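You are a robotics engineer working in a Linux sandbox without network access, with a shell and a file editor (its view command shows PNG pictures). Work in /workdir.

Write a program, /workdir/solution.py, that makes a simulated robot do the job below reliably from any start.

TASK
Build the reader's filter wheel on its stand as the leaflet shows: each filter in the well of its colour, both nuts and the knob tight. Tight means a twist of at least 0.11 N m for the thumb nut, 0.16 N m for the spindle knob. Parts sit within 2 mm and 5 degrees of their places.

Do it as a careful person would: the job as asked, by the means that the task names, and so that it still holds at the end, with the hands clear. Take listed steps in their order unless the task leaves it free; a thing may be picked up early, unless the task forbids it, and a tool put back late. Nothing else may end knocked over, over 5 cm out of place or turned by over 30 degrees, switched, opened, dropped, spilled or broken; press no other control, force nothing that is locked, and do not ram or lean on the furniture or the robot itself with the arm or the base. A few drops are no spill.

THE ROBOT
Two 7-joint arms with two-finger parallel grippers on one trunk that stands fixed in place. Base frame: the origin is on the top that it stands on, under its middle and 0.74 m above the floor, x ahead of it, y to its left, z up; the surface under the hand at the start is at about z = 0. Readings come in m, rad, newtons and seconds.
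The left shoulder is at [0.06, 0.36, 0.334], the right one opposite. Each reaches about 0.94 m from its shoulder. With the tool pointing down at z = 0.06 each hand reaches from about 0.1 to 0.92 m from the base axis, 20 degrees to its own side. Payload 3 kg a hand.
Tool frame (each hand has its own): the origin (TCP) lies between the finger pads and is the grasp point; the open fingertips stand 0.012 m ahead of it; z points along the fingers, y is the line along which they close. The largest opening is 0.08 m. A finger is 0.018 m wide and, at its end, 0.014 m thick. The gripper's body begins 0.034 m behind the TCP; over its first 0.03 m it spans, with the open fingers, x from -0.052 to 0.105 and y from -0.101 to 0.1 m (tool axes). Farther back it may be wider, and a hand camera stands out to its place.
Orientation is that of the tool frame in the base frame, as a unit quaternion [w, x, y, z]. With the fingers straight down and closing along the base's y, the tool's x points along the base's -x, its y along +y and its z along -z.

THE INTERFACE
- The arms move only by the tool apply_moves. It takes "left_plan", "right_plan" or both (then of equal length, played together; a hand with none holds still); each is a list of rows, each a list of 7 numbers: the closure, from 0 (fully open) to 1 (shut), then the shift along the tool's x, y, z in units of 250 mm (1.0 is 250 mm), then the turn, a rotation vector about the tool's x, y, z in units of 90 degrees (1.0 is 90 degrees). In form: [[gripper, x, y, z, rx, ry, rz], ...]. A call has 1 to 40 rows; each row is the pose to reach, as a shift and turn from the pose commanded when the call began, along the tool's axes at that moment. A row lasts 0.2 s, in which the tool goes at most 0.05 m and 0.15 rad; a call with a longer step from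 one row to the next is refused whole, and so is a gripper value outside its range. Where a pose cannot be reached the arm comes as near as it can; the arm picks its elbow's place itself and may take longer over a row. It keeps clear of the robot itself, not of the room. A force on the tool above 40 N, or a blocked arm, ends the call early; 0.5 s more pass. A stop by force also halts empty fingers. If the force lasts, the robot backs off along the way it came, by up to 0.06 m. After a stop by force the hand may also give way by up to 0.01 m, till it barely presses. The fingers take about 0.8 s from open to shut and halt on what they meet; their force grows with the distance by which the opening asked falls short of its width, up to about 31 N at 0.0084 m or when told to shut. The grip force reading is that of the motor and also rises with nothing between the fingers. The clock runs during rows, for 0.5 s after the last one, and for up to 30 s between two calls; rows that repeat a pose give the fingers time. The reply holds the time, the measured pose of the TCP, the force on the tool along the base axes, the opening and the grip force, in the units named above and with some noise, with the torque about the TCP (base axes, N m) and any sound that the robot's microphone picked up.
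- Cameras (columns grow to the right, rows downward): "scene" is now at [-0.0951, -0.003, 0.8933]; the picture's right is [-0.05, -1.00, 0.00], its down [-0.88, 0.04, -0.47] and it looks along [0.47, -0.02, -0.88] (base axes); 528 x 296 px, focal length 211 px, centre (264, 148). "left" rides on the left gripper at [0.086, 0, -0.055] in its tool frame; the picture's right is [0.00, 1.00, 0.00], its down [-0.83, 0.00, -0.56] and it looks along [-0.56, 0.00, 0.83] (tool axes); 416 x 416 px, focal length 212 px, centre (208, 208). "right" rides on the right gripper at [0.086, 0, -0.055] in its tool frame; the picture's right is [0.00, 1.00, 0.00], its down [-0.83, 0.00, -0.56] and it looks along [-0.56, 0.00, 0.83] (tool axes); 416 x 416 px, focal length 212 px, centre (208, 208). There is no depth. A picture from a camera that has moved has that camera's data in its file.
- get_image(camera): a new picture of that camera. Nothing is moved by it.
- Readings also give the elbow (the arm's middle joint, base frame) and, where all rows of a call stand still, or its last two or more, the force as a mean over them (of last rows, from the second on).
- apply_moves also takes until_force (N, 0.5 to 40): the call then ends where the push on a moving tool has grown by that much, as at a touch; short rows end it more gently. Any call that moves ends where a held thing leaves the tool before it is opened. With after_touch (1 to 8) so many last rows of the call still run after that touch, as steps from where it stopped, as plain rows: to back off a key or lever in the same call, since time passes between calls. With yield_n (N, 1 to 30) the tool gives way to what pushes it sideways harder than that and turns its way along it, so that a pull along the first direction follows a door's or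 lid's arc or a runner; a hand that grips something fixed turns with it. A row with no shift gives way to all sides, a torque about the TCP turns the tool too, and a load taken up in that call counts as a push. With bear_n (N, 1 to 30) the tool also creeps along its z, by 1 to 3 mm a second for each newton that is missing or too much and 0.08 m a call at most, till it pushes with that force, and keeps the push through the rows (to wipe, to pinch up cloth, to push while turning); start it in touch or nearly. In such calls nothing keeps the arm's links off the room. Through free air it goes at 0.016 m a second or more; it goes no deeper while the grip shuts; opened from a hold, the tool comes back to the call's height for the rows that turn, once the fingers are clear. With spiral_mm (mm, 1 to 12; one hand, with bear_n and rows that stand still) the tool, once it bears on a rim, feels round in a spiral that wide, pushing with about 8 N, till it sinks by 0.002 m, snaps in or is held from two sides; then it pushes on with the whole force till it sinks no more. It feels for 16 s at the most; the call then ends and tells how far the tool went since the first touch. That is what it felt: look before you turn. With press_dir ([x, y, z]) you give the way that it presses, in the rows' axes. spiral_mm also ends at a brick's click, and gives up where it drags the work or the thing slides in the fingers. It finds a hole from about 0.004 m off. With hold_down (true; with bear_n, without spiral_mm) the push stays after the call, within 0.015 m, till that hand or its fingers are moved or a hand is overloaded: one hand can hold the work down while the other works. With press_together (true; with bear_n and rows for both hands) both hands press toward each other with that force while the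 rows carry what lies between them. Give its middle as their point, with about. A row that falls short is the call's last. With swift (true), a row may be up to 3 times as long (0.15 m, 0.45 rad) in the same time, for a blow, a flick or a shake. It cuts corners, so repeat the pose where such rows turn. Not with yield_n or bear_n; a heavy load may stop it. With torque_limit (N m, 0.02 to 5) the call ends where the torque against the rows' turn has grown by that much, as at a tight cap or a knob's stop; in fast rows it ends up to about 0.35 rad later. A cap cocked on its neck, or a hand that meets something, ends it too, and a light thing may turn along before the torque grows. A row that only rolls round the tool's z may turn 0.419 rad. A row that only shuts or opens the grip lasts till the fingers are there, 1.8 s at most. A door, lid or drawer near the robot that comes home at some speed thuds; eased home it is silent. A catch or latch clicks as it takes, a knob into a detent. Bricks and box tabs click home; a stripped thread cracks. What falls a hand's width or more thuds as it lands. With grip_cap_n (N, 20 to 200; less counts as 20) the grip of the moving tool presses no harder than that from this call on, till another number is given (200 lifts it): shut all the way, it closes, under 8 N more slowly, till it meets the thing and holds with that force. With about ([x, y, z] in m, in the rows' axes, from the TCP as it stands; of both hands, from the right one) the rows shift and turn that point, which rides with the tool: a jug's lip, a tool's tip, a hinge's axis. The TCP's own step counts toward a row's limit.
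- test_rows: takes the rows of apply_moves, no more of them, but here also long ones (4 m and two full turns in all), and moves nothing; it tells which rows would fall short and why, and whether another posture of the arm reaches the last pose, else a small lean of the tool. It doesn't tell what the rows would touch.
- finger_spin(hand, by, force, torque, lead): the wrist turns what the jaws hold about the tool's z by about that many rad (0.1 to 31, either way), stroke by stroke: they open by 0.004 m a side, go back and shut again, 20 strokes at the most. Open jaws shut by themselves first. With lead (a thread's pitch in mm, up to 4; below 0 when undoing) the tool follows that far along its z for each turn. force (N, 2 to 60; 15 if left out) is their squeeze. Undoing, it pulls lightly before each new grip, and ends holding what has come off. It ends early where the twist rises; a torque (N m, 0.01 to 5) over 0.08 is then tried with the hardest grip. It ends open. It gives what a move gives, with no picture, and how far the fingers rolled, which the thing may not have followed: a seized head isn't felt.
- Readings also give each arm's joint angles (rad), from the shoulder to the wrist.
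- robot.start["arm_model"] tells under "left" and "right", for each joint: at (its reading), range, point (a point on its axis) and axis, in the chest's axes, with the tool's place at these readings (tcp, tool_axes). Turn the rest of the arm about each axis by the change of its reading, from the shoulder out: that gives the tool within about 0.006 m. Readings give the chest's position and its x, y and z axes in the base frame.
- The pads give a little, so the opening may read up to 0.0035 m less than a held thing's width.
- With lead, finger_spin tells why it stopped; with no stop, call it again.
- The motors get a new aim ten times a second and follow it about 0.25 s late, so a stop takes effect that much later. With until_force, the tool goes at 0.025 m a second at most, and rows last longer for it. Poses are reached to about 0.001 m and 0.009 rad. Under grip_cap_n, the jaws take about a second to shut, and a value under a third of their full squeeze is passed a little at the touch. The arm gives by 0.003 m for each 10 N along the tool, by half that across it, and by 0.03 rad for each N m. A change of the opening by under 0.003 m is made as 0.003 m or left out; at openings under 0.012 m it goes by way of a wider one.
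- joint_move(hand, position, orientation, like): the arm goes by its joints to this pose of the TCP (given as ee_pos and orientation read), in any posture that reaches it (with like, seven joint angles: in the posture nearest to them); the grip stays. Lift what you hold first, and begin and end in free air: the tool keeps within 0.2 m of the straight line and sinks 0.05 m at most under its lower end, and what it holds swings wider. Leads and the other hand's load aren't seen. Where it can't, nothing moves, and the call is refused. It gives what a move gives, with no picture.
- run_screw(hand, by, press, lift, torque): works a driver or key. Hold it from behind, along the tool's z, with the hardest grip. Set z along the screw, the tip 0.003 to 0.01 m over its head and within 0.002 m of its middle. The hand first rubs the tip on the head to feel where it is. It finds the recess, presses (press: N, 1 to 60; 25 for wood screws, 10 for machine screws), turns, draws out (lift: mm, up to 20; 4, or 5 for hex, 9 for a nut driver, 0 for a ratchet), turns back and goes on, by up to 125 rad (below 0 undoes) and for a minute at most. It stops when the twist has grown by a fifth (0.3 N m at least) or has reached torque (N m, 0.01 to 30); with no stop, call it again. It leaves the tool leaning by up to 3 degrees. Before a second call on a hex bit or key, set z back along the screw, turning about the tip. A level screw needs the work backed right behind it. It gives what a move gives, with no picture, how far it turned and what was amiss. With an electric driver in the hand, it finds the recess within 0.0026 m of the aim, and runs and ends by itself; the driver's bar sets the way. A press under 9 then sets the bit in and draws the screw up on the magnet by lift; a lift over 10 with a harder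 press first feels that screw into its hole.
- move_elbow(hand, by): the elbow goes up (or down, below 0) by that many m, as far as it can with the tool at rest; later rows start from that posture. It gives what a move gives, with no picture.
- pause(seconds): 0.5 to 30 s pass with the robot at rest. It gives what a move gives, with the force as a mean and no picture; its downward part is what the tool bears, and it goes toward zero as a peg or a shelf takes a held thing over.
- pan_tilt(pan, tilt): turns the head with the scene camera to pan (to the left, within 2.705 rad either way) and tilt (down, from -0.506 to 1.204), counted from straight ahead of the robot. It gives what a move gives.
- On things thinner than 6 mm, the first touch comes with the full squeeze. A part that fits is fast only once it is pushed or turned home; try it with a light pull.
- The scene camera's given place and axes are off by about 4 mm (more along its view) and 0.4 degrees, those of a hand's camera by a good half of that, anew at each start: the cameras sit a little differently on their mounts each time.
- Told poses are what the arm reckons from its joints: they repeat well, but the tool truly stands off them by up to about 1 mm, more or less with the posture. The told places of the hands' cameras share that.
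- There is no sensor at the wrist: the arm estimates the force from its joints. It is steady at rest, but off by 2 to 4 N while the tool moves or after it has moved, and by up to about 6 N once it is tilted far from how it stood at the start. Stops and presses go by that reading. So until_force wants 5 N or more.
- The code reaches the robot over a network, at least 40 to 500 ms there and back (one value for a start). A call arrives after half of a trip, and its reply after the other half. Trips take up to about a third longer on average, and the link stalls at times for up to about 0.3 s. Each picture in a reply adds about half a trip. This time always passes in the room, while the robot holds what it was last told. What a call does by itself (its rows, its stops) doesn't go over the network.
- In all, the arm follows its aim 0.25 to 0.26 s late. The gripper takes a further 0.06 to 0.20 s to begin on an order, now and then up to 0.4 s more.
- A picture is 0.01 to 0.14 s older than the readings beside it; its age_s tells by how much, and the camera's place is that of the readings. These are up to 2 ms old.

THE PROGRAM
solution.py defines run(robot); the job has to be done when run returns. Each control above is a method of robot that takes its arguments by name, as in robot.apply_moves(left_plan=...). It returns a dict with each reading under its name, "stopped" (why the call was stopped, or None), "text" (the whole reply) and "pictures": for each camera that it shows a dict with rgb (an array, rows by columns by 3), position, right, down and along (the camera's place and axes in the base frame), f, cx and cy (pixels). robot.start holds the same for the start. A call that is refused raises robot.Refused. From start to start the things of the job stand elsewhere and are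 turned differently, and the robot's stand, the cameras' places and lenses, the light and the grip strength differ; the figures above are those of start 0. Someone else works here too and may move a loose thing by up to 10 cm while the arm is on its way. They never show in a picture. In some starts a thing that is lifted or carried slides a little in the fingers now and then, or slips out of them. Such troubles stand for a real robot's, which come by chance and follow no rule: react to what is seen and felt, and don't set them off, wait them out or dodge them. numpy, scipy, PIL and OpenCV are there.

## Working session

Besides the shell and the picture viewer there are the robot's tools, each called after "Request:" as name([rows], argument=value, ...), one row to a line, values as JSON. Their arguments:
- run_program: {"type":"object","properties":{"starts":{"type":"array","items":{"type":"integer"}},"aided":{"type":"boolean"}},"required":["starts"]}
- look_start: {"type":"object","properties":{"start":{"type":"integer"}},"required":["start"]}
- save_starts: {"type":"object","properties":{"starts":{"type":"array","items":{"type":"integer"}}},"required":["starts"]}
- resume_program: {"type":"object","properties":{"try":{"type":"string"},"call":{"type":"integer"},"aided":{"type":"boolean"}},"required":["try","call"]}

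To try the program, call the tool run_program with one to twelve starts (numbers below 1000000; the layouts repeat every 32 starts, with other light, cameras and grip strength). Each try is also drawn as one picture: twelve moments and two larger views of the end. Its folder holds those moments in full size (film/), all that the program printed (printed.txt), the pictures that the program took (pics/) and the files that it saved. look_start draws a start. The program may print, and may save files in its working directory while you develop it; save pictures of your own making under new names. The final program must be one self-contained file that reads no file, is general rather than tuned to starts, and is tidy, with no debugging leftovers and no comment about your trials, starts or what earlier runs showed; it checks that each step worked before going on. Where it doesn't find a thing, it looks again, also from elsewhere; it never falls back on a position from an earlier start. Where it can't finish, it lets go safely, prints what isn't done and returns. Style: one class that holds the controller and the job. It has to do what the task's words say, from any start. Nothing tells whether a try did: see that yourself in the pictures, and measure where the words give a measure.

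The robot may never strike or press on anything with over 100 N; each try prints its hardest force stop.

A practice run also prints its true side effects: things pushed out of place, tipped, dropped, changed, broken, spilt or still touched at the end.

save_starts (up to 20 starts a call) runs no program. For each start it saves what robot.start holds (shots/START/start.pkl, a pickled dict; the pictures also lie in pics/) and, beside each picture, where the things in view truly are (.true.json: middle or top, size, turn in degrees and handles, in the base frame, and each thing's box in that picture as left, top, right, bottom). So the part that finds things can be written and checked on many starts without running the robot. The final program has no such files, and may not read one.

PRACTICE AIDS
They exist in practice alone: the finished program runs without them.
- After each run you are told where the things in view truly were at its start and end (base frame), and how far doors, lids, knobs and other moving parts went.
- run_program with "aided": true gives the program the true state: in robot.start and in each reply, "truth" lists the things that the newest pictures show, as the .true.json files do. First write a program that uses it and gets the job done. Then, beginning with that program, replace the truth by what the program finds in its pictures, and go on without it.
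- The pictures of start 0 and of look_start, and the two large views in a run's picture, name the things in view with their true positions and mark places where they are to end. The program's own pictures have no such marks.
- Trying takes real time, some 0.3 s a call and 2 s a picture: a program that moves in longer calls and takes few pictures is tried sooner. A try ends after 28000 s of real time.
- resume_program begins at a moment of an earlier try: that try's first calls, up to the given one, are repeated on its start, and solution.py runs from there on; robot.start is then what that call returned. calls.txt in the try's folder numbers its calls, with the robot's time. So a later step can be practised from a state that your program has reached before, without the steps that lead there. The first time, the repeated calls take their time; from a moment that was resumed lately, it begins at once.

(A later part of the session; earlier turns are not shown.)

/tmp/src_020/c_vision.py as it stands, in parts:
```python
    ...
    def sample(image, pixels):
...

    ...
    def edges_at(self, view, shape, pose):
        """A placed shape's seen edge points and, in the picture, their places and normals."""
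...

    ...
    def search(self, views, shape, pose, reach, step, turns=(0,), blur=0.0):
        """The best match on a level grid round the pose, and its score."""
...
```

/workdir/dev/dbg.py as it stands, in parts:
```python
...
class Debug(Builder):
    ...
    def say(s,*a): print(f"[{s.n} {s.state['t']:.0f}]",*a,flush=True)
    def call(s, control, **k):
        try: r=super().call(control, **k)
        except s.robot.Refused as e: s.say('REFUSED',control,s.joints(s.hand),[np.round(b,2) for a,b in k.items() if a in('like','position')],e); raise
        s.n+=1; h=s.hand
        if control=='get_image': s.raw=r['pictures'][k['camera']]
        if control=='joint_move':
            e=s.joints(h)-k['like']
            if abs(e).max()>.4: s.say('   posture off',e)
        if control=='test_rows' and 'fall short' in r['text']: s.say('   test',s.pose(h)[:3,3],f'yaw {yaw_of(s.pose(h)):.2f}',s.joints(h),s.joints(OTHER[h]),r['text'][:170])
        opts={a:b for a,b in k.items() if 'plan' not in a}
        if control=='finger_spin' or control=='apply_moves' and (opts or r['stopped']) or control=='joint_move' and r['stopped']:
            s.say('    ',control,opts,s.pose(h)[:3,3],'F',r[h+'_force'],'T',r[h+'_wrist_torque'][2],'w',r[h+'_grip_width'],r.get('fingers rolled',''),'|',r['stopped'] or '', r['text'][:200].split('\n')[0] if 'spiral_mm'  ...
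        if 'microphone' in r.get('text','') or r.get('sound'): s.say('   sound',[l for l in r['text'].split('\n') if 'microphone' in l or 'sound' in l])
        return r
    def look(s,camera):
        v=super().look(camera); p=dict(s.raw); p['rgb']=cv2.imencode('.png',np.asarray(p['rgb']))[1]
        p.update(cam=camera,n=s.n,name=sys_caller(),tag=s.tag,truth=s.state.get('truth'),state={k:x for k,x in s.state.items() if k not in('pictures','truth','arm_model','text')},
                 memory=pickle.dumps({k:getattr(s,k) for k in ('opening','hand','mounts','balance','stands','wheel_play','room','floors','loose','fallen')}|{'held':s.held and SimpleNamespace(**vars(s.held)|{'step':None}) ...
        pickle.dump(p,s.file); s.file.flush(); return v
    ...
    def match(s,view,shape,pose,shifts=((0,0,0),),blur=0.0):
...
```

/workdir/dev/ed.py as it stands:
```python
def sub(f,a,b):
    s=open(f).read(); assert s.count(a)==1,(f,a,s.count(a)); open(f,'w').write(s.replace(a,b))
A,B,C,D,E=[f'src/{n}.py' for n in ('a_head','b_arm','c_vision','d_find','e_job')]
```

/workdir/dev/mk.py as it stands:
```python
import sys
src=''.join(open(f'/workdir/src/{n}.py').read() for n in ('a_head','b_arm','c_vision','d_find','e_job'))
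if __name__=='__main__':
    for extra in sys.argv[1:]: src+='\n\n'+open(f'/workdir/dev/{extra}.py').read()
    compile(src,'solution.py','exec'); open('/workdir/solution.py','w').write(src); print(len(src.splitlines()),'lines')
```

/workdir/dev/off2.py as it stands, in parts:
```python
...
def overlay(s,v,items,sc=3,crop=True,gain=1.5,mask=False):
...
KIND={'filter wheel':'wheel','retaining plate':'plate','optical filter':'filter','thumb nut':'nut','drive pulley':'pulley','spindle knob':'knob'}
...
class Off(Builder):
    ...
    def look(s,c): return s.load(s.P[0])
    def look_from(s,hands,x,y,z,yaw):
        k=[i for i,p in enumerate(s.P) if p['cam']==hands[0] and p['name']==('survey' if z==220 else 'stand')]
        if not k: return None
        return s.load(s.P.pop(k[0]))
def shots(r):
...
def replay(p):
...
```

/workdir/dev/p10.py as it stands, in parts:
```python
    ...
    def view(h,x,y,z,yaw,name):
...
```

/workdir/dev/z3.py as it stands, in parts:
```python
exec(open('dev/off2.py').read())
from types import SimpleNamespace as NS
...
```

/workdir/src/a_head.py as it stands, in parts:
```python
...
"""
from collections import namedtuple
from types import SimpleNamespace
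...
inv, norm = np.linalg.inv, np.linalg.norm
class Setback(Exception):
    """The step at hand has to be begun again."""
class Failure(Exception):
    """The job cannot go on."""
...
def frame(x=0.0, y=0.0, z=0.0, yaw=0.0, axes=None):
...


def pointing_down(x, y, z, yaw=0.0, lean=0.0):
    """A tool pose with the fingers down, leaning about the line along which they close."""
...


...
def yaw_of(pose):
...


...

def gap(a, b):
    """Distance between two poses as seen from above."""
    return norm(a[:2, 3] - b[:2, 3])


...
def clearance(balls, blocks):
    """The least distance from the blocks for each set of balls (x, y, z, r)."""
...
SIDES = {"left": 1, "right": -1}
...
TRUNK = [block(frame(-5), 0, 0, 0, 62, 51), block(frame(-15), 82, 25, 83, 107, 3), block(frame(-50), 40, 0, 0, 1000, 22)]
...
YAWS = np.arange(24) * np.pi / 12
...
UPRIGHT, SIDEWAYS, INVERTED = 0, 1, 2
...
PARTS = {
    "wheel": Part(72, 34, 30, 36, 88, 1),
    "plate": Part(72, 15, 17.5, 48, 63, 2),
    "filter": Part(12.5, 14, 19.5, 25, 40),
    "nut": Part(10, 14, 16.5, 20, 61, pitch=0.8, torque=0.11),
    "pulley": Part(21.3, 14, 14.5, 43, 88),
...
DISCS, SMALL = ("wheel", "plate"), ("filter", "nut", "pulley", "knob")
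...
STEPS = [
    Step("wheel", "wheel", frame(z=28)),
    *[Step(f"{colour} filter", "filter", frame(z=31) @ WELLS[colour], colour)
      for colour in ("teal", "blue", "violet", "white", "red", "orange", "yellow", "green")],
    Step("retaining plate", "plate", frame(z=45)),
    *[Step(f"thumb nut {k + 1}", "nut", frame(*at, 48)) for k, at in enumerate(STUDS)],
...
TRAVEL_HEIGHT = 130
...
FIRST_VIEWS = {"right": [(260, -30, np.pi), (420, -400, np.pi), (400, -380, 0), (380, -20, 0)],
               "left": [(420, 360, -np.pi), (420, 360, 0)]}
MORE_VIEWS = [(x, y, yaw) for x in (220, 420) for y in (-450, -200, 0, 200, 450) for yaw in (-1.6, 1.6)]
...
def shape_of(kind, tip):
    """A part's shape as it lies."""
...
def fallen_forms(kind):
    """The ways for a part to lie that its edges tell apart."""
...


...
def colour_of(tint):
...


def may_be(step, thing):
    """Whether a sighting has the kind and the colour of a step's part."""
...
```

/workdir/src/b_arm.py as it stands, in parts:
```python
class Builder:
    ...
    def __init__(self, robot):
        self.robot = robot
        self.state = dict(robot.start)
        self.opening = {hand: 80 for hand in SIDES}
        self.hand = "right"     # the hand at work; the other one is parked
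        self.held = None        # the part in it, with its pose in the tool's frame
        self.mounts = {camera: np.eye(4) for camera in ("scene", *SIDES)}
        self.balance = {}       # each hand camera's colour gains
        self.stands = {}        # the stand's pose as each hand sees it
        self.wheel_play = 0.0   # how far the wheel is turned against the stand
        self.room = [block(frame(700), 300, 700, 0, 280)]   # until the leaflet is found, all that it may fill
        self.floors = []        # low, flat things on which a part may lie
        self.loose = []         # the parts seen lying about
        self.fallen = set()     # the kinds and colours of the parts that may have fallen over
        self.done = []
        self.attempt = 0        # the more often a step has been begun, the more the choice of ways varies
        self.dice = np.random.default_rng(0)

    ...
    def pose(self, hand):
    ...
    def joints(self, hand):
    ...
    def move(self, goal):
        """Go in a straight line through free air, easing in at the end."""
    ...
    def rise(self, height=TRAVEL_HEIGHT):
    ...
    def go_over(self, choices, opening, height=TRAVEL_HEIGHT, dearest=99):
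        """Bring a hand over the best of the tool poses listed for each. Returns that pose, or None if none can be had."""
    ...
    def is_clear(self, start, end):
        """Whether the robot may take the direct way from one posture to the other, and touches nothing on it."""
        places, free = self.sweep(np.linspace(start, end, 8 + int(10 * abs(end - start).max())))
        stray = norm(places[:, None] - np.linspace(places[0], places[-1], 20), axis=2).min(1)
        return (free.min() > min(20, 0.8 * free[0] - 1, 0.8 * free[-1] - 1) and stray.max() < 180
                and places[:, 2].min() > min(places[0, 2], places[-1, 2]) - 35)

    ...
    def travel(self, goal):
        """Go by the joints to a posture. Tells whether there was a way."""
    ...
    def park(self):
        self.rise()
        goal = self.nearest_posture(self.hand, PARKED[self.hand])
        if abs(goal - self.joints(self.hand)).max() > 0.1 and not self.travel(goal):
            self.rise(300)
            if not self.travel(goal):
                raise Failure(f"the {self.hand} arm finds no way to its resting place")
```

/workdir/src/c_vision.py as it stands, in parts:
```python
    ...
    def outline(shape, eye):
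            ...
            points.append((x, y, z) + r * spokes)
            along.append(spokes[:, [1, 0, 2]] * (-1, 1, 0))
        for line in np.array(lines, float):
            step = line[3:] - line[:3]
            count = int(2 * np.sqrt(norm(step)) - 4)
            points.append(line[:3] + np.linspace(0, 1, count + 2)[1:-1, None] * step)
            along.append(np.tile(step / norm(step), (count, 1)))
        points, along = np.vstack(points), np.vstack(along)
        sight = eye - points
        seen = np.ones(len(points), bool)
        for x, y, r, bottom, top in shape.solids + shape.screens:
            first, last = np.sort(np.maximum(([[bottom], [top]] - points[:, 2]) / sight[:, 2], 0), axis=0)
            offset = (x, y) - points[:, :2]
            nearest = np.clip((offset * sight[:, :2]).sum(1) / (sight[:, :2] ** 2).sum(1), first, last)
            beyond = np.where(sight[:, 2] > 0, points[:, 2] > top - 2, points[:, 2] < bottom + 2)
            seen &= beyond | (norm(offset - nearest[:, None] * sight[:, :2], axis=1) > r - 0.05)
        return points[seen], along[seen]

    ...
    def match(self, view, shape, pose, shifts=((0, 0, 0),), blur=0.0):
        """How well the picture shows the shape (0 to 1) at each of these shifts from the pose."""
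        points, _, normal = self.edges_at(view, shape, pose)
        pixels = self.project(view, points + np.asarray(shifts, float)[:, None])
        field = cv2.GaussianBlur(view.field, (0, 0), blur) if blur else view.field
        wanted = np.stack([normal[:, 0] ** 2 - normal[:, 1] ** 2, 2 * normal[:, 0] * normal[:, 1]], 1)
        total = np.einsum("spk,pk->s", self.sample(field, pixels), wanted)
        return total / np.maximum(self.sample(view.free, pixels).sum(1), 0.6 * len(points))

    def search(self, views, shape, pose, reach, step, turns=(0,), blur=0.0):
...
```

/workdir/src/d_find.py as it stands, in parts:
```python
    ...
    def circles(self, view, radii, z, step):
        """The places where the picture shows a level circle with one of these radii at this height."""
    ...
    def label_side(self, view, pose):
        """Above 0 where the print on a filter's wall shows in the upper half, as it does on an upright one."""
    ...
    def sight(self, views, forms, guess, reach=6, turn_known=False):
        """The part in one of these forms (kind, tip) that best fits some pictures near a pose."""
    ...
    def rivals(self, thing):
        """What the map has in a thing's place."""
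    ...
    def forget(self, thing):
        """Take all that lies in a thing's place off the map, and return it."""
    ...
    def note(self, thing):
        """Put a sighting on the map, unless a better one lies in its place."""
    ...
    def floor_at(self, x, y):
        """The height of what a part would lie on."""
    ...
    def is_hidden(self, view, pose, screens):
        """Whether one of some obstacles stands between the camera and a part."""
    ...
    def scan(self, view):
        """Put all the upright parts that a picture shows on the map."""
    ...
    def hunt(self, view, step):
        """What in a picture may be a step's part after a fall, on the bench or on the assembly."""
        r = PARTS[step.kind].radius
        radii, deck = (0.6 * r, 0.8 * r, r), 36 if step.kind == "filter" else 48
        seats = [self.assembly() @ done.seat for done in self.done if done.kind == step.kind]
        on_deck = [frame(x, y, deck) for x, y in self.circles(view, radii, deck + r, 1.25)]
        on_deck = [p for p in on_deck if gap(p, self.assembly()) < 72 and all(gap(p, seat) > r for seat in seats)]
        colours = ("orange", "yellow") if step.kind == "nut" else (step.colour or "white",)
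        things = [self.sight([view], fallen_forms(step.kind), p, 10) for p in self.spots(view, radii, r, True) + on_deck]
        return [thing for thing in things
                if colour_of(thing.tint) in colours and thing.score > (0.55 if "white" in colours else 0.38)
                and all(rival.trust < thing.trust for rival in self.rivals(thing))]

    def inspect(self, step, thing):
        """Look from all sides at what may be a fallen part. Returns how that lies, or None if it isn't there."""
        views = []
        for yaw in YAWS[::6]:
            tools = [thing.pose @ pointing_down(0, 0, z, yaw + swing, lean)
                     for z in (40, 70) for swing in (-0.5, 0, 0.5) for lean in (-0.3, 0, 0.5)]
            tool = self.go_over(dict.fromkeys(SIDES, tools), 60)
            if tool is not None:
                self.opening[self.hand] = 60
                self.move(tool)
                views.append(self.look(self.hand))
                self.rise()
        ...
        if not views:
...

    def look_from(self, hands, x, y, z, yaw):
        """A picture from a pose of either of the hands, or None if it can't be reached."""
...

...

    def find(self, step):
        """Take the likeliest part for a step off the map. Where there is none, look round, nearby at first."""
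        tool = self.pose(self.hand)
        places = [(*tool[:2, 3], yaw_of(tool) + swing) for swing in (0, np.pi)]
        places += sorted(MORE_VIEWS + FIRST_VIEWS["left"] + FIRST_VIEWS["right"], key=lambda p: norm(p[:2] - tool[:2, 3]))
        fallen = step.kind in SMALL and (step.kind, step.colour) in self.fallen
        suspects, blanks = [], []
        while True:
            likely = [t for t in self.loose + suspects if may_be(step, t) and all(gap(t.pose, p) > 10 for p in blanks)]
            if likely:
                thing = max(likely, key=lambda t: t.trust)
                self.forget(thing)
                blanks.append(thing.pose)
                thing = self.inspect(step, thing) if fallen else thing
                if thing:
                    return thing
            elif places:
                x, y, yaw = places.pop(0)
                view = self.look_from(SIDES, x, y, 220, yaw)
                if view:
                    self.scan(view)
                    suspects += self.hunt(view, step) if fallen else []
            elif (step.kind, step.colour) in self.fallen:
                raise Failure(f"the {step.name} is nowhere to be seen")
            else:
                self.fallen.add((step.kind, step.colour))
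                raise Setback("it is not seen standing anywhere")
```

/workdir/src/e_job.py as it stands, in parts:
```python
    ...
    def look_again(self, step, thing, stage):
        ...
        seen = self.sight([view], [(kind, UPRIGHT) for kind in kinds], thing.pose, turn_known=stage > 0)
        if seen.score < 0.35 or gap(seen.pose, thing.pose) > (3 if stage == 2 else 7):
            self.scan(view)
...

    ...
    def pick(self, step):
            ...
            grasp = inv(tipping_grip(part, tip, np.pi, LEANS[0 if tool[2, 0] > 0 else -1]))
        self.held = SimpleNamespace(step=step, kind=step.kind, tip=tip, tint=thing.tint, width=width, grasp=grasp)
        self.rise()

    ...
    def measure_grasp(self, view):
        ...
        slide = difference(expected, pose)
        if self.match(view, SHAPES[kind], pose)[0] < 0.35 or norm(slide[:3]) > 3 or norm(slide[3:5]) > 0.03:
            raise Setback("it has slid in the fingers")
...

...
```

```bash
cd /workdir && cat > dev/z5.py <<'E'
exec(open('dev/off2.py').read())
r,a,b=sys.argv[1],int(sys.argv[2]),int(sys.argv[3]); kind=sys.argv[4]
P=[p for p in shots(r) if a<=p['n']<=b and p['name']=='inspect']
V=[replay(p) for p in P]; s=V[-1][0]; views=[v for _,v in V]
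x,y=float(sys.argv[5]),float(sys.argv[6]); ims=[]
for f in fallen_forms(kind)+[(k,0) for k in SMALL if k!=kind]:
    t=s.sight(views,[f],frame(x,y,0),14); print(f,t.pose[:3,3],f'{np.degrees(yaw_of(t.pose)):.0f} {t.score:.2f}',[round(float(s.match(v,shape_of(*f),t.pose)[0]),2) for v in views],colour_of(t.tint))
    if f[0]==kind and f[1]==int(sys.argv[7]): ims=[cv2.resize(overlay(s,v,[(shape_of(*f),t.pose)],sc=6),(400,400)) for v in views]
print([v.tool[:3,3].round() for v in views],[round(float(np.arcsin(v.tool[2,0])),2) for v in views])
cv2.imwrite('v/z5.png',np.hstack(ims)[...,::-1])
E
python3 dev/z5.py 022_start8 117 139 nut 330 420 1
```

```text
('nut', 0) [332.05 420.63  -0.93] 0 0.28 [0.39, 0.45, 0.12, 0.15] yellow
('nut', 1) [331.59 421.57  -0.12] -2 0.37 [0.45, 0.45, 0.47, 0.11] yellow
('nut', 2) [333.05 421.83  -0.37] -0 0.21 [0.33, 0.35, 0.11, 0.06] yellow
('filter', 0) [330.67 422.15   0.49] -0 0.26 [0.33, 0.28, 0.18, 0.24] yellow
('pulley', 0) [331.92 433.89  -0.7 ] 0 0.10 [0.13, 0.18, 0.06, 0.03] white
('knob', 0) [333.01 427.83  -0.07] 0 0.16 [0.15, 0.18, 0.16, 0.16] white
[array([330., 421.,  70.]), array([330., 420.,  70.]), array([330., 420.,  40.]), array([330., 421.,  40.])] [0.5, 0.5, -0.3, 0.5]
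```

View /workdir/v/z5.png

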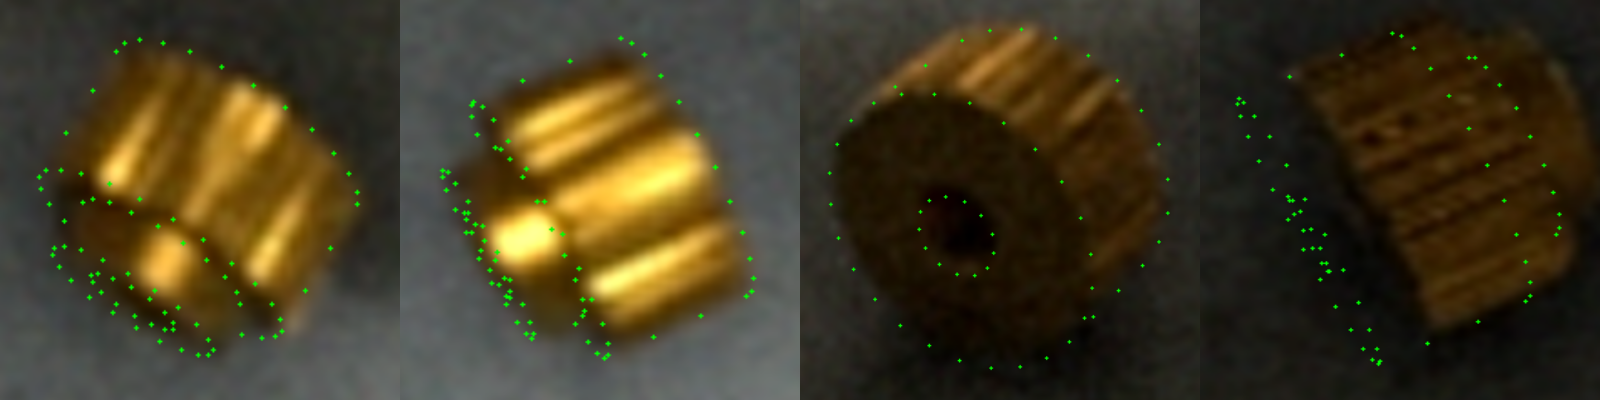

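```bash
cd /workdir && cat > dev/z6.py <<'E'
import re,glob,numpy as np
for f in sorted(glob.glob('runs/01[79]_*/printed.txt')):
    tag=''
    for l in open(f):
        m=re.search(r'== (.*)',l)
        if m: tag=m.group(1)
        if ' grasp ' in l:
            x=np.array(re.findall(r'-?\d+\.?\d*(?:e-?\d+)?',l.split('grasp')[1]),float)
            a,b=x[4:11],x[11:18]
            if abs(a[:3]).max()>0.7 or a[6]<0.5 or abs(b[2])>1.2: print(f[5:16],tag[:12].ljust(12),x[3],a.round(1),b.round(1),a[6])
E
python3 dev/z6.py
```

```text
017_start14 blue filter  23.5 [-0.5  1.   0.   0.   0.   0.   0.7] [ 0.   1.  -0.3  0.4  0.3  0.   0.7] 0.68
017_start14 white filter 23.8 [2.1 0.3 0.  0.  0.  0.  0.7] [ 1.7  0.2  0.3 -0.2  1.4  0.   0.8] 0.72
017_start14 green filter 23.5 [ 1.4 -0.3 -0.   0.   0.   0.   0.6] [ 0.7 -0.4  0.6  0.1  0.3 -0.   0.6] 0.64
017_start14 retaining pl 47.5 [ 0.5  0.8 -0.  -0.  -0.  -0.1  0.7] [0.4 1.  0.2 0.6 0.2 0.2 0.7] 0.67
017_start14 thumb nut 1  19.099999999999998 [ 0.2  1.2 -0.  -0.   0.   0.   0.7] [-0.7  1.1  0.5  0.2  0.2 -0.   0.7] 0.71
017_start14 drive pulley 41.8 [ 0.9  0.1 -0.  -0.  -0.   0.   0.8] [ 0.2  0.   0.2 -0.  -1.2  0.   0.8] 0.76
017_start4/ wheel        35.1 [ 0.4  0.2  0.  -0.   0.  -0.4  0.2] [ 0.1  0.   0.2 -0.3  0.  -0.4  0.2] 0.25
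017_start4/ violet filte 23.5 [-0.8  0.3  0.   0.   0.  -0.   0.6] [ 0.   0.4 -0.6 -0.2  1.5  0.   0.6] 0.55
017_start4/ white filter 23.5 [ 1.5  0.5  0.  -0.   0.  -0.   0.7] [ 1.2  0.4  0.3  0.6  1.5 -0.   0.7] 0.67
017_start4/ orange filte 22.9 [ 0.9 -0.3  0.  -0.   0.  -0.   0.7] [ 0.7 -0.1  0.2 -0.9  1.2 -0.   0.7] 0.66
017_start4/ yellow filte 23.2 [ 1.1  0.3 -0.   0.   0.  -0.   0.6] [ 1.6  0.1 -1.1  0.8 -1.9  0.   0.6] 0.55
017_start4/ retaining pl 46.1 [ 0.9  0.9  0.   0.  -0.  -0.   0.7] [ 1.   0.8 -0.1 -0.2 -0.  -0.1  0.7] 0.7
017_start4/ thumb nut 1  18.599999999999998 [-0.8  0.2 -0.  -0.   0.   0.   0.7] [-0.8  0.3  0.3 -0.   1.3  0.   0.8] 0.73
017_start4/ spindle knob 30.700000000000003 [-0.9  0.6 -0.  -0.   0.   0.   0.6] [-1.   0.7  0.1 -0.3 -0.   0.   0.6] 0.65
017_start5/ teal filter  23.7 [ 0.7 -0.1 -0.   0.   0.  -0.   0.7] [ 0.5 -0.2  0.2  0.5  1.7 -0.   0.7] 0.69
017_start5/ blue filter  23.7 [ 1.  -0.2  0.  -0.  -0.   0.   0.4] [ 0.6 -0.   0.1  0.7  1.5 -0.   0.5] 0.44
017_start5/ violet filte 23.7 [ 0.9 -0.6  0.  -0.   0.   0.   0.4] [ 0.6 -0.4  0.4 -0.7  1.7  0.   0.4] 0.41
017_start5/ red filter   23.7 [ 0.5 -0.2 -0.  -0.   0.   0.   0.5] [ 1.2 -0.1 -0.5 -0.3  2.3  0.   0.5] 0.47
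017_start5/ retaining pl 46.1 [-0.8  0.8 -0.   0.   0.   0.2  0.6] [-0.8  0.8 -0.3  0.  -0.3  0.2  0.6] 0.64
017_start6/ blue filter  23.400000000000002 [ 0.   1.2  0.  -0.   0.   0.   0.6] [ 0.4  1.1 -0.2  0.4  1.1 -0.   0.6] 0.65
017_start6/ violet filte 23.400000000000002 [0.9 0.8 0.  0.  0.  0.  0.5] [ 1.2  0.7 -0.2 -0.3  2.2  0.   0.6] 0.53
017_start6/ white filter 23.7 [-1.6  0.4  0.  -0.  -0.   0.   0.6] [-0.5  0.7 -0.7 -2.9 -2.6  0.   0.6] 0.59
017_start6/ red filter   23.7 [ 0.2  0.3 -0.  -0.   0.  -0.   0.4] [-0.2  0.2  0.4 -0.8  1.  -0.   0.5] 0.43
017_start6/ orange filte 23.7 [-0.6  0.5  0.   0.  -0.  -0.   0.5] [-0.2  0.4 -0.2 -1.9 -1.8  0.   0.5] 0.46
017_start6/ yellow filte 23.7 [-1.1 -0.2  0.  -0.  -0.   0.   0.4] [-1.3  0.  -0.1 -1.2 -0.8  0.   0.5] 0.42
017_start6/ green filter 23.400000000000002 [0.6 0.4 0.  0.  0.  0.  0.5] [-0.6  0.1  0.9  0.7 -0.2 -0.   0.4] 0.46
017_start6/ retaining pl 47.4 [ 1.   0.6 -0.   0.  -0.   0.1  0.6] [ 1.6  0.9 -0.8 -0.2 -0.1  0.2  0.7] 0.56
017_start6/ thumb nut 1  19.2 [ 1.  -0.8  0.  -0.   0.   0.   0.7] [-0.3 -0.8  0.9 -0.2  0.5  0.   0.7] 0.68
019_start1/ wheel        35.5 [-0.9  0.1  0.   0.   0.   0.7  0.7] [-0.7  0.2 -0.9  0.  -0.1  0.6  0.8] 0.7
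019_start1/ blue filter  23.8 [-0.8  0.7  0.   0.   0.   0.   0.7] [ 0.8  0.7 -1.   0.1  0.9  0.   0.7] 0.7
019_start1/ white filter 23.8 [-1.1  1.1 -0.  -0.  -0.   0.   0.6] [ 0.7  1.3 -1.2  0.2  0.1 -0.   0.6] 0.6
019_start1/ red filter   23.8 [ 1.3 -0.   0.   0.   0.   0.   0.6] [ 1.8 -0.1 -0.2  0.2  1.2  0.   0.6] 0.57
019_start1/ orange filte 23.900000000000002 [ 1.8  1.1 -0.  -0.   0.   0.   0.6] [ 0.2 -0.1  0.5 -0.8  2.4  0.   0.4] 0.59
019_start1/ yellow filte 23.900000000000002 [ 1.   1.4 -0.   0.   0.  -0.   0.5] [ 0.8  0.9  0.5 -0.1  1.9 -0.1  0.6] 0.52
019_start1/ green filter 23.8 [-1.   0.1 -0.   0.  -0.  -0.   0.6] [-0.8 -0.1  0.9  1.2  3.3 -0.   0.6] 0.58
019_start1/ retaining pl 47.5 [ 0.7  0.1 -0.  -0.  -0.  -0.4  0.3] [ 0.6  0.1  1.1  0.7  0.4 -0.6  0.4] 0.31
019_start1/ thumb nut 1  18.9 [-0.1  1.5  0.  -0.   0.   0.   0.7] [-0.2  1.5  0.2 -0.5  0.8 -0.   0.7] 0.69
019_start1/ thumb nut 2  18.9 [ 1.1  0.5  0.   0.   0.  -0.   0.6] [-0.2  0.5  1.  -0.   0.6  0.   0.7] 0.63
019_start2/ teal filter  23.8 [ 0.9 -0.2  0.  -0.   0.  -0.   0.6] [ 0.7 -0.2  0.2  0.   0.3 -0.   0.6] 0.63
019_start2/ red filter   24.0 [ 1.6  1.2 -0.   0.   0.  -0.   0.6] [ 1.2  1.   0.3  0.2  0.8 -0.   0.6] 0.62
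019_start2/ orange filte 23.5 [-0.7 -1.6  0.  -0.   0.   0.   0.6] [-0.1 -1.5 -0.3 -0.4  1.4 -0.   0.6] 0.62
019_start2/ yellow filte 24.0 [-1.  -0.9  0.  -0.  -0.  -0.   0.7] [ 0.4 -0.6 -1.  -1.5 -0.  -0.   0.7] 0.66
019_start2/ green filter 24.0 [ 0.1 -1.4 -0.   0.   0.   0.   0.6] [ 0.6 -1.3 -0.3 -0.7  1.4 -0.   0.6] 0.62
019_start2/ retaining pl 46.199999999999996 [-0.9 -0.8 -0.   0.  -0.   0.1  0.8] [-0.8 -0.9 -0.2  0.   0.   0.1  0.8] 0.75
019_start2/ thumb nut 2  18.700000000000003 [-0.5 -1.  -0.  -0.  -0.  -0.   0.4] [ 0.3 -0.5 -0.8 -1.2 -1.8 -0.   0.4] 0.36
019_start37 blue filter  23.5 [-0.1  0.7 -0.   0.   0.  -0.   0.6] [-0.2  0.6  0.2  0.3  2.  -0.   0.6] 0.62
019_start37 orange filte 23.3 [1.6 1.4 0.  0.  0.  0.  0.8] [ 0.6  1.1  0.8  0.7 -0.1 -0.   0.8] 0.76
019_start37 yellow filte 22.9 [ 1.2  1.2  0.   0.  -0.   0.   0.4] [0.3 0.7 0.8 2.1 1.2 0.  0.4] 0.36
019_start37 green filter 23.7 [-0.5  1.6 -0.   0.   0.  -0.   0.7] [-0.2  1.4 -0.1  0.8  1.4  0.   0.7] 0.67
019_start37 thumb nut 1  18.700000000000003 [ 1.4  0.6 -0.   0.   0.   0.   0.7] [-0.3  0.5  1.2  0.   0.9 -0.   0.8] 0.72
019_start37 drive pulley 41.0 [ 0.7 -0.4 -0.   0.   0.  -0.   0.7] [ 0.3 -0.5  0.3  0.1  0.1 -0.   0.7] 0.71
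019_start38 blue filter  23.7 [-1.1 -0.3  0.  -0.  -0.   0.   0.5] [-1.1 -0.2  1.3 -0.8  4.1 -0.1  0.6] 0.54
```

```bash
cd /workdir && cp -r src /tmp/src_022 && cat > /tmp/e1.py <<'E'
exec(open('dev/ed.py').read())
sub(C,'''        wanted = np.stack([normal[:, 0] ** 2 - normal[:, 1] ** 2, 2 * normal[:, 0] * normal[:, 1]], 1)
        total = np.einsum("spk,pk->s", self.sample(field, pixels), wanted)
        return total / np.maximum(self.sample(view.free, pixels).sum(1), 0.6 * len(points))
''','''        total = np.einsum("spk,pk->s", self.sample(field, pixels), doubled(normal))
        return total / np.maximum(self.sample(view.free, pixels).sum(1), 0.6 * len(points))

    def weakest_side(self, view, thing):
        """The match on the worst side of a sighting: low where it only lies along the edge of something else."""
        _, pixels, normal = self.edges_at(view, shape_of(thing.kind, thing.tip), thing.pose)
        scores = (self.sample(view.field, pixels[None])[0] * doubled(normal)).sum(1)
        bearings = np.angle((pixels - pixels.mean(0)) @ (1, 1j))
        return min(np.average(scores, weights=(np.cos(bearings - side) > 0.3) + 1e-6) for side in YAWS[::3])
''')
sub(A,'''def gap(a, b):''','''def doubled(directions):
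    """Unit vectors with their angles doubled, so that opposite ones become the same."""
    u, v = directions.T
    return np.stack([u * u - v * v, 2 * u * v], 1)


def gap(a, b):''')
sub(C,"sight = eye - points\n","sight = eye - points + 1e-6\n")
sub(D,'''        on_deck = [frame(x, y, deck) for x, y in self.circles(view, radii, deck + r, 1.25)]
''','''        on_deck = [frame(x, y, deck) for x, y in self.circles(view, radii, deck + r, 1.25) if self.done]
''')
sub(D,'''        return [thing for thing in things
                if colour_of(thing.tint) in colours and thing.score > (0.55 if "white" in colours else 0.38)
                and all(rival.trust < thing.trust for rival in self.rivals(thing))]
''','''        return [thing for thing in things
                if colour_of(thing.tint) in colours and thing.score > 0.38
                and ("white" not in colours or self.weakest_side(view, thing) > 0.25)
                and all(rival.trust < thing.trust for rival in self.rivals(thing))]
''')
E
python3 /tmp/e1.py; cat > dev/z7.py <<'E'
exec(open('dev/off2.py').read())
r=sys.argv[1]; P=[p for p in shots(r) if p['name']=='look_from' and p['n']>int(sys.argv[2])][:int(sys.argv[3])]
for p in P:
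    s,v=replay(p); s.scan(v); T=[t for t in p['truth'] if t['name'] in KIND]
    for k in (4,12,13):
        t0=time.time(); L=s.hunt(v,STEPS[k])
        if L: print(p['n'],STEPS[k].kind,f'{time.time()-t0:.0f}s',*[f"{x.tip}{x.pose[:3,3].round().astype(int).tolist()}:{x.score:.2f}/{s.weakest_side(v,x):.2f}"+''.join(KIND[t['name']][0].upper() for t in T if norm(np.array(t['centre'][:2])*1000-x.pose[:2,3])<PARTS[KIND[t['name']]].radius+5) for x in L],flush=True)
E
python3 dev/z7.py 022_start8 395 14
```

```text
445 filter 4s 1[330, 422, 0]:0.58/0.39N
586 filter 4s 1[332, 422, 0]:0.43/0.27N
610 knob 5s 0[79, -267, 0]:0.42/0.34 1[424, 40, 0]:0.51/0.45
696 filter 3s 1[67, 279, 0]:0.55/0.31
698 filter 3s 1[66, 279, 0]:0.56/0.30 0[335, 420, 0]:0.52/0.44N
700 filter 3s 1[66, 279, 0]:0.55/0.29 0[335, 420, 0]:0.54/0.45N
702 filter 3s 1[65, 279, 0]:0.54/0.27 0[335, 421, 0]:0.51/0.35N
706 filter 2s 1[65, 278, 0]:0.58/0.34
708 filter 3s 1[66, 278, 0]:0.57/0.33
710 filter 3s 1[67, 278, 0]:0.55/0.29
```

```bash
cd /workdir && cat > /tmp/e2.py <<'E'
exec(open('dev/ed.py').read())
sub(D,'''                if colour_of(thing.tint) in colours and thing.score > 0.38
                and ("white" not in colours or self.weakest_side(view, thing) > 0.25)
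''','''                if colour_of(thing.tint) in colours and thing.score > 0.38
                and ("white" not in colours or self.weakest_side(view, thing) > 0.25)
                and clearance(np.array([(*thing.pose[:2, 3], 9, 7)]), TRUNK) > 0
''')
s=open(D).read()
a=s.index('    def inspect(self'); b=s.index('    def look_from(')
s=s[:a]+'''    def look_round(self, thing):
        """Pictures of a part from up to four sides, from as low down as the hands get."""
        views, low = [], 2 * PARTS[thing.kind].radius + 16
        for yaw in YAWS[::6]:
            for z, leans in ((low, (-0.3, 0)), (70, (-0.3, 0, 0.5)), (110, (-0.5, 0, 0.5, 0.9))):
                tools = [frame(*thing.pose[:3, 3]) @ pointing_down(0, 0, z, yaw + swing, lean)
                         for swing in (-0.5, 0, 0.5) for lean in leans]
                tool = self.go_over(dict.fromkeys(SIDES, tools), 60, max(TRAVEL_HEIGHT, tools[0][2, 3]))
                if tool is not None:
                    self.opening[self.hand] = 60
                    self.move(tool)
                    views.append(self.look(self.hand))
                    self.rise()
                    break
        return [view for view in views if not self.is_hidden(view, thing.pose, TRUNK)]

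    def inspect(self, step, thing):
        """Look closely at what may be a fallen part. Returns how that lies, or None if it isn't there."""
        views = self.look_round(thing)
        if not views:
            return thing
        forms = fallen_forms(step.kind) + [(kind, UPRIGHT) for kind in SMALL if kind != step.kind]
        seen = max((self.sight(views, forms, frame(z=z) @ thing.pose, 14) for z in (0, -4, 4)), key=lambda t: t.score)
        if not may_be(step, seen) or seen.score < (0.4 if colour_of(seen.tint) == "white" else 0.25):
            if seen.score > 0.58:
                self.note(seen)
            return None
        floor = self.floor_at(*seen.pose[:2, 3])
        if seen.pose[2, 3] < floor + 4:
            seen.pose[2, 3] = floor
        if step.kind == "filter" and seen.tip == UPRIGHT and sum(self.label_side(view, seen.pose) for view in views) < 0:
            seen.tip = INVERTED
        # Where both ends look alike, the top is taken to be where it was thought to be.
        if not PARTS[step.kind].pitch and seen.pose[:2, 0] @ thing.pose[:2, 0] < 0:
            seen.pose = seen.pose @ frame(yaw=np.pi)
        return seen

'''+s[b:]
a=s.index('    def find(self')
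s=s[:a]+'''    def find(self, step):
        """Take the likeliest part for a step off the map. Where there is none, look round, nearby at first."""
        tool, key = self.pose(self.hand), (step.kind, step.colour)
        places = [(*tool[:2, 3], yaw_of(tool) + swing) for swing in (0, np.pi)]
        places += sorted(MORE_VIEWS + FIRST_VIEWS["left"] + FIRST_VIEWS["right"], key=lambda p: norm(p[:2] - tool[:2, 3]))
        fallen, suspects = step.kind in SMALL and key in self.fallen, []
        while True:
            likely = [t for t in self.loose + suspects
                      if may_be(step, t) and all(gap(t.pose, blank) > 10 for blank in self.blanks)]
            if likely:
                thing = max(likely, key=lambda t: t.trust)
                self.forget(thing)
                if not fallen:
                    return thing
                seen = self.inspect(step, thing)
                if seen is None or seen is thing:
                    self.blanks.append(thing.pose)
                if seen:
                    return seen
            elif places:
                x, y, yaw = places.pop(0)
                view = self.look_from(SIDES, x, y, 220, yaw)
                if view:
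                    self.scan(view)
                    suspects += self.hunt(view, step) if fallen else []
            else:
                self.blanks = []
                self.fallen.add(key)
                self.searches[key] += 1
                raise (Setback if self.searches[key] < 3 else Failure)(f"the {step.name} is nowhere to be seen")
'''
open(D,'w').write(s)
sub(A,"from collections import namedtuple","from collections import Counter, namedtuple")
sub(A,'''        self.done = []
''','''        self.blanks = []        # the places where such a part was looked for in vain
        self.searches = Counter()
        self.done = []
''') if False else None
sub(B if 'self.done = []' in open(B).read() else A,'''        self.done = []
''','''        self.blanks = []        # the places where such a part was looked for in vain
        self.searches = Counter()
        self.done = []
''')
sub(E,"seen.score < 0.35 or","seen.score < (0.2 if stage else 0.35) or")
sub(E,"SHAPES[kind], pose)[0] < 0.35 or","SHAPES[kind], pose)[0] < 0.2 or")
sub(E,'''        self.held = SimpleNamespace(step''','''        self.blanks = []
        self.held = SimpleNamespace(step''')
sub(B,'''        return (free.min() > min(20, 0.8 * free[0] - 1, 0.8 * free[-1] - 1) and stray.max() < 180
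''','''        ends = min(free[0], free[-1])
        return (free.min() > min(20, ends - 0.2 * abs(ends) - 1) and stray.max() < 180
''')
sub(B,'''        if abs(goal - self.joints(self.hand)).max() > 0.1 and not self.travel(goal):
            self.rise(300)
            if not self.travel(goal):
                raise Failure(f"the {self.hand} arm finds no way to its resting place")
''','''        if abs(goal - self.joints(self.hand)).max() > 0.1 and not any(self.travel(goal) for _ in range(5)):
            raise Setback(f"the {self.hand} arm finds no way to its resting place")
''')
E
python3 /tmp/e2.py; python3 dev/mk.py dbg; grep -n "^class Builder" src/*
```

```text
1381 lines
src/b_arm.py:3:class Builder:
```

```bash
cd /workdir && grep -h REFUSED runs/01[6-9]_*/printed.txt runs/02*/printed.txt | grep -o "array(\[[^]]*\])," | sort | uniq -c | sort -rn | head -20; grep -h REFUSED runs/01[6-9]_*/printed.txt runs/02*/printed.txt | sed 's/.*)\] //' | cut -c1-120 | sort | uniq -c
```

```text
     29 array([0.21, 0.24, 0.13]),
     16 array([0.27, 0.3 , 0.13]),
     14 array([ 0.27, -0.35,  0.13]),
     10 array([0.18, 0.21, 0.13]),
      5 array([ 0.21, -0.09,  0.13]),
      4 array([0.24, 0.27, 0.13]),
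      4 array([ 0.21, -0.33,  0.13]),
      4 array([ 0.21, -0.3 ,  0.13]),
      1 array([0.3 , 0.23, 0.37]),
      1 array([ 0.4 , -0.34,  0.13]),
      1 array([ 0.11, -0.22,  0.13]),
      1 [261 366] REFUSED joint_move {'hand': 'left', 'position': array([0.21, 0.24, 0.13]), 'orientation': [-0.0001922496905326
      1 [261 366] REFUSED joint_move {'hand': 'left', 'position': array([0.21, 0.24, 0.13]), 'orientation': [-0.0007621870030886
      1 [261 366] REFUSED joint_move {'hand': 'left', 'position': array([0.21, 0.24, 0.13]), 'orientation': [-0.0009471962992212
      1 [261 366] REFUSED joint_move {'hand': 'left', 'position': array([0.21, 0.24, 0.13]), 'orientation': [-0.0020250914960477
      1 [261 366] REFUSED joint_move {'hand': 'left', 'position': array([0.21, 0.24, 0.13]), 'orientation': [0.00039078912072534
      1 [291 429] REFUSED joint_move {'hand': 'left', 'position': array([0.18, 0.21, 0.13]), 'orientation': [-0.0006769033708072
      1 [291 429] REFUSED joint_move {'hand': 'left', 'position': array([0.18, 0.21, 0.13]), 'orientation': [-0.0007579851297427
      1 [291 429] REFUSED joint_move {'hand': 'left', 'position': array([0.18, 0.21, 0.13]), 'orientation': [-0.0007874114547163
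      1 [291 429] REFUSED joint_move {'hand': 'left', 'position': array([0.18, 0.21, 0.13]), 'orientation': [0.00038501957533619
      1 [291 429] REFUSED joint_move {'hand': 'left', 'position': array([0.18, 0.21, 0.13]), 'orientation': [0.00054969176578670
      1 [291 429] REFUSED joint_move {'hand': 'left', 'position': array([0.21, 0.24, 0.13]), 'orientation': [-0.0006769033708075
      1 [291 429] REFUSED joint_move {'hand': 'left', 'position': array([0.21, 0.24, 0.13]), 'orientation': [-1.0029904415284738
      1 [291 429] REFUSED joint_move {'hand': 'left', 'position': array([0.21, 0.24, 0.13]), 'orientation': [0.00019410893710241
      1 [291 429] REFUSED joint_move {'hand': 'left', 'position': array([0.21, 0.24, 0.13]), 'orientation': [0.00038501957533690
      1 [291 429] REFUSED joint_move {'hand': 'left', 'position': array([0.21, 0.24, 0.13]), 'orientation': [0.00054969176578712
      1 [291 429] REFUSED joint_move {'hand': 'left', 'position': array([0.27, 0.3 , 0.13]), 'orientation': [-0.0002134852245202
      1 [291 429] REFUSED joint_move {'hand': 'left', 'position': array([0.27, 0.3 , 0.13]), 'orientation': [-0.0004023918793769
      1 [291 429] REFUSED joint_move {'hand': 'left', 'position': array([0.27, 0.3 , 0.13]), 'orientation': [-0.0006769033708016
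      1 [291 429] REFUSED joint_move {'hand': 'left', 'position': array([0.27, 0.3 , 0.13]), 'orientation': [0.00054969176578117
      1 [321 508] REFUSED joint_move {'hand': 'left', 'position': array([0.21, 0.24, 0.13]), 'orientation': [-0.0007415538253543
      1 [321 508] REFUSED joint_move {'hand': 'left', 'position': array([0.21, 0.24, 0.13]), 'orientation': [-0.0016817486856286
      1 [321 508] REFUSED joint_move {'hand': 'left', 'position': array([0.21, 0.24, 0.13]), 'orientation': [-0.0032055256718119
      1 [321 508] REFUSED joint_move {'hand': 'left', 'position': array([0.21, 0.24, 0.13]), 'orientation': [0.00091774836150656
      1 [321 508] REFUSED joint_move {'hand': 'left', 'position': array([0.21, 0.24, 0.13]), 'orientation': [9.120500319833545e-
      1 [321 508] REFUSED joint_move {'hand': 'left', 'position': array([0.27, 0.3 , 0.13]), 'orientation': [-0.0007415538253528
      1 [321 508] REFUSED joint_move {'hand': 'left', 'position': array([0.27, 0.3 , 0.13]), 'orientation': [-0.0015237769861832
      1 [321 508] REFUSED joint_move {'hand': 'left', 'position': array([0.27, 0.3 , 0.13]), 'orientation': [-0.0016817486856239
      1 [321 508] REFUSED joint_move {'hand': 'left', 'position': array([0.27, 0.3 , 0.13]), 'orientation': [0.00091774836150120
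      1 [341 541] REFUSED joint_move {'hand': 'left', 'position': array([0.21, 0.24, 0.13]), 'orientation': [-0.0016740133394493
      1 [341 541] REFUSED joint_move {'hand': 'left', 'position': array([0.21, 0.24, 0.13]), 'orientation': [0.00107324872200616
      1 [341 541] REFUSED joint_move {'hand': 'left', 'position': array([0.21, 0.24, 0.13]), 'orientation': [0.00192718727651394
      1 [341 541] REFUSED joint_move {'hand': 'left', 'position': array([0.21, 0.24, 0.13]), 'orientation': [0.00264979120296217
      1 [341 541] REFUSED joint_move {'hand': 'left', 'position': array([0.21, 0.24, 0.13]), 'orientation': [0.00319181623791202
      1 [371 618] REFUSED joint_move {'hand': 'left', 'position': array([0.18, 0.21, 0.13]), 'orientation': [-0.0014755126578520
      1 [371 618] REFUSED joint_move {'hand': 'left', 'position': array([0.18, 0.21, 0.13]), 'orientation': [0.00085639037191392
      1 [371 618] REFUSED joint_move {'hand': 'left', 'position': array([0.18, 0.21, 0.13]), 'orientation': [0.00120910035476088
      1 [371 618] REFUSED joint_move {'hand': 'left', 'position': array([0.18, 0.21, 0.13]), 'orientation': [0.00147941214656170
      1 [371 618] REFUSED joint_move {'hand': 'left', 'position': array([0.18, 0.21, 0.13]), 'orientation': [0.00164890444541851
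      1 [371 618] REFUSED joint_move {'hand': 'left', 'position': array([0.21, 0.24, 0.13]), 'orientation': [-0.0008496362593459
      1 [371 618] REFUSED joint_move {'hand': 'left', 'position': array([0.21, 0.24, 0.13]), 'orientation': [0.00085639037191378
      1 [371 618] REFUSED joint_move {'hand': 'left', 'position': array([0.21, 0.24, 0.13]), 'orientation': [0.00120910035476118
      1 [371 618] REFUSED joint_move {'hand': 'left', 'position': array([0.21, 0.24, 0.13]), 'orientation': [0.00147941214656194
      1 [371 618] REFUSED joint_move {'hand': 'left', 'position': array([0.21, 0.24, 0.13]), 'orientation': [0.00164890444541875
      1 [371 618] REFUSED joint_move {'hand': 'left', 'position': array([0.24, 0.27, 0.13]), 'orientation': [0.00044531880047523
      1 [371 618] REFUSED joint_move {'hand': 'left', 'position': array([0.24, 0.27, 0.13]), 'orientation': [0.00085639037191691
      1 [371 618] REFUSED joint_move {'hand': 'left', 'position': array([0.24, 0.27, 0.13]), 'orientation': [0.00120910035476170
      1 [371 618] REFUSED joint_move {'hand': 'left', 'position': array([0.24, 0.27, 0.13]), 'orientation': [0.00147941214656221
      1 [371 618] REFUSED joint_move {'hand': 'left', 'position': array([0.27, 0.3 , 0.13]), 'orientation': [-0.0004377855667673
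      1 [371 618] REFUSED joint_move {'hand': 'left', 'position': array([0.27, 0.3 , 0.13]), 'orientation': [0.00120910035475665
      1 [371 618] REFUSED joint_move {'hand': 'left', 'position': array([0.27, 0.3 , 0.13]), 'orientation': [0.00147941214655786
      1 [371 618] REFUSED joint_move {'hand': 'left', 'position': array([0.27, 0.3 , 0.13]), 'orientation': [3.899488711326647e-
      1 [401 698] REFUSED joint_move {'hand': 'left', 'position': array([0.21, 0.24, 0.13]), 'orientation': [-0.0014723933004980
      1 [401 698] REFUSED joint_move {'hand': 'left', 'position': array([0.21, 0.24, 0.13]), 'orientation': [0.00159023349851766
      1 [401 698] REFUSED joint_move {'hand': 'left', 'position': array([0.21, 0.24, 0.13]), 'orientation': [0.00301109663704886
      1 [401 698] REFUSED joint_move {'hand': 'left', 'position': array([0.21, 0.24, 0.13]), 'orientation': [6.099857505211616e-
      1 [49 94] REFUSED joint_move {'hand': 'right', 'position': array([0.3 , 0.23, 0.37]), 'orientation': [-0.0330306869932015,
     33 it found no way there; nothing moved
```

```bash
cd /workdir && python3 - <<'E'
exec(open('dev/ed.py').read())
sub('dev/dbg.py','''    def call(s, control, **k):
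''','''    CAP=1900
    def call(s, control, **k):
        if s.state['t']>s.CAP: s.say('TIME CAP'); raise KeyError('cap')
''')
sub('dev/dbg.py',"'floors','loose','fallen')","'floors','loose','fallen','blanks')")
E
python3 dev/mk.py dbg
```

```text
1383 lines
```

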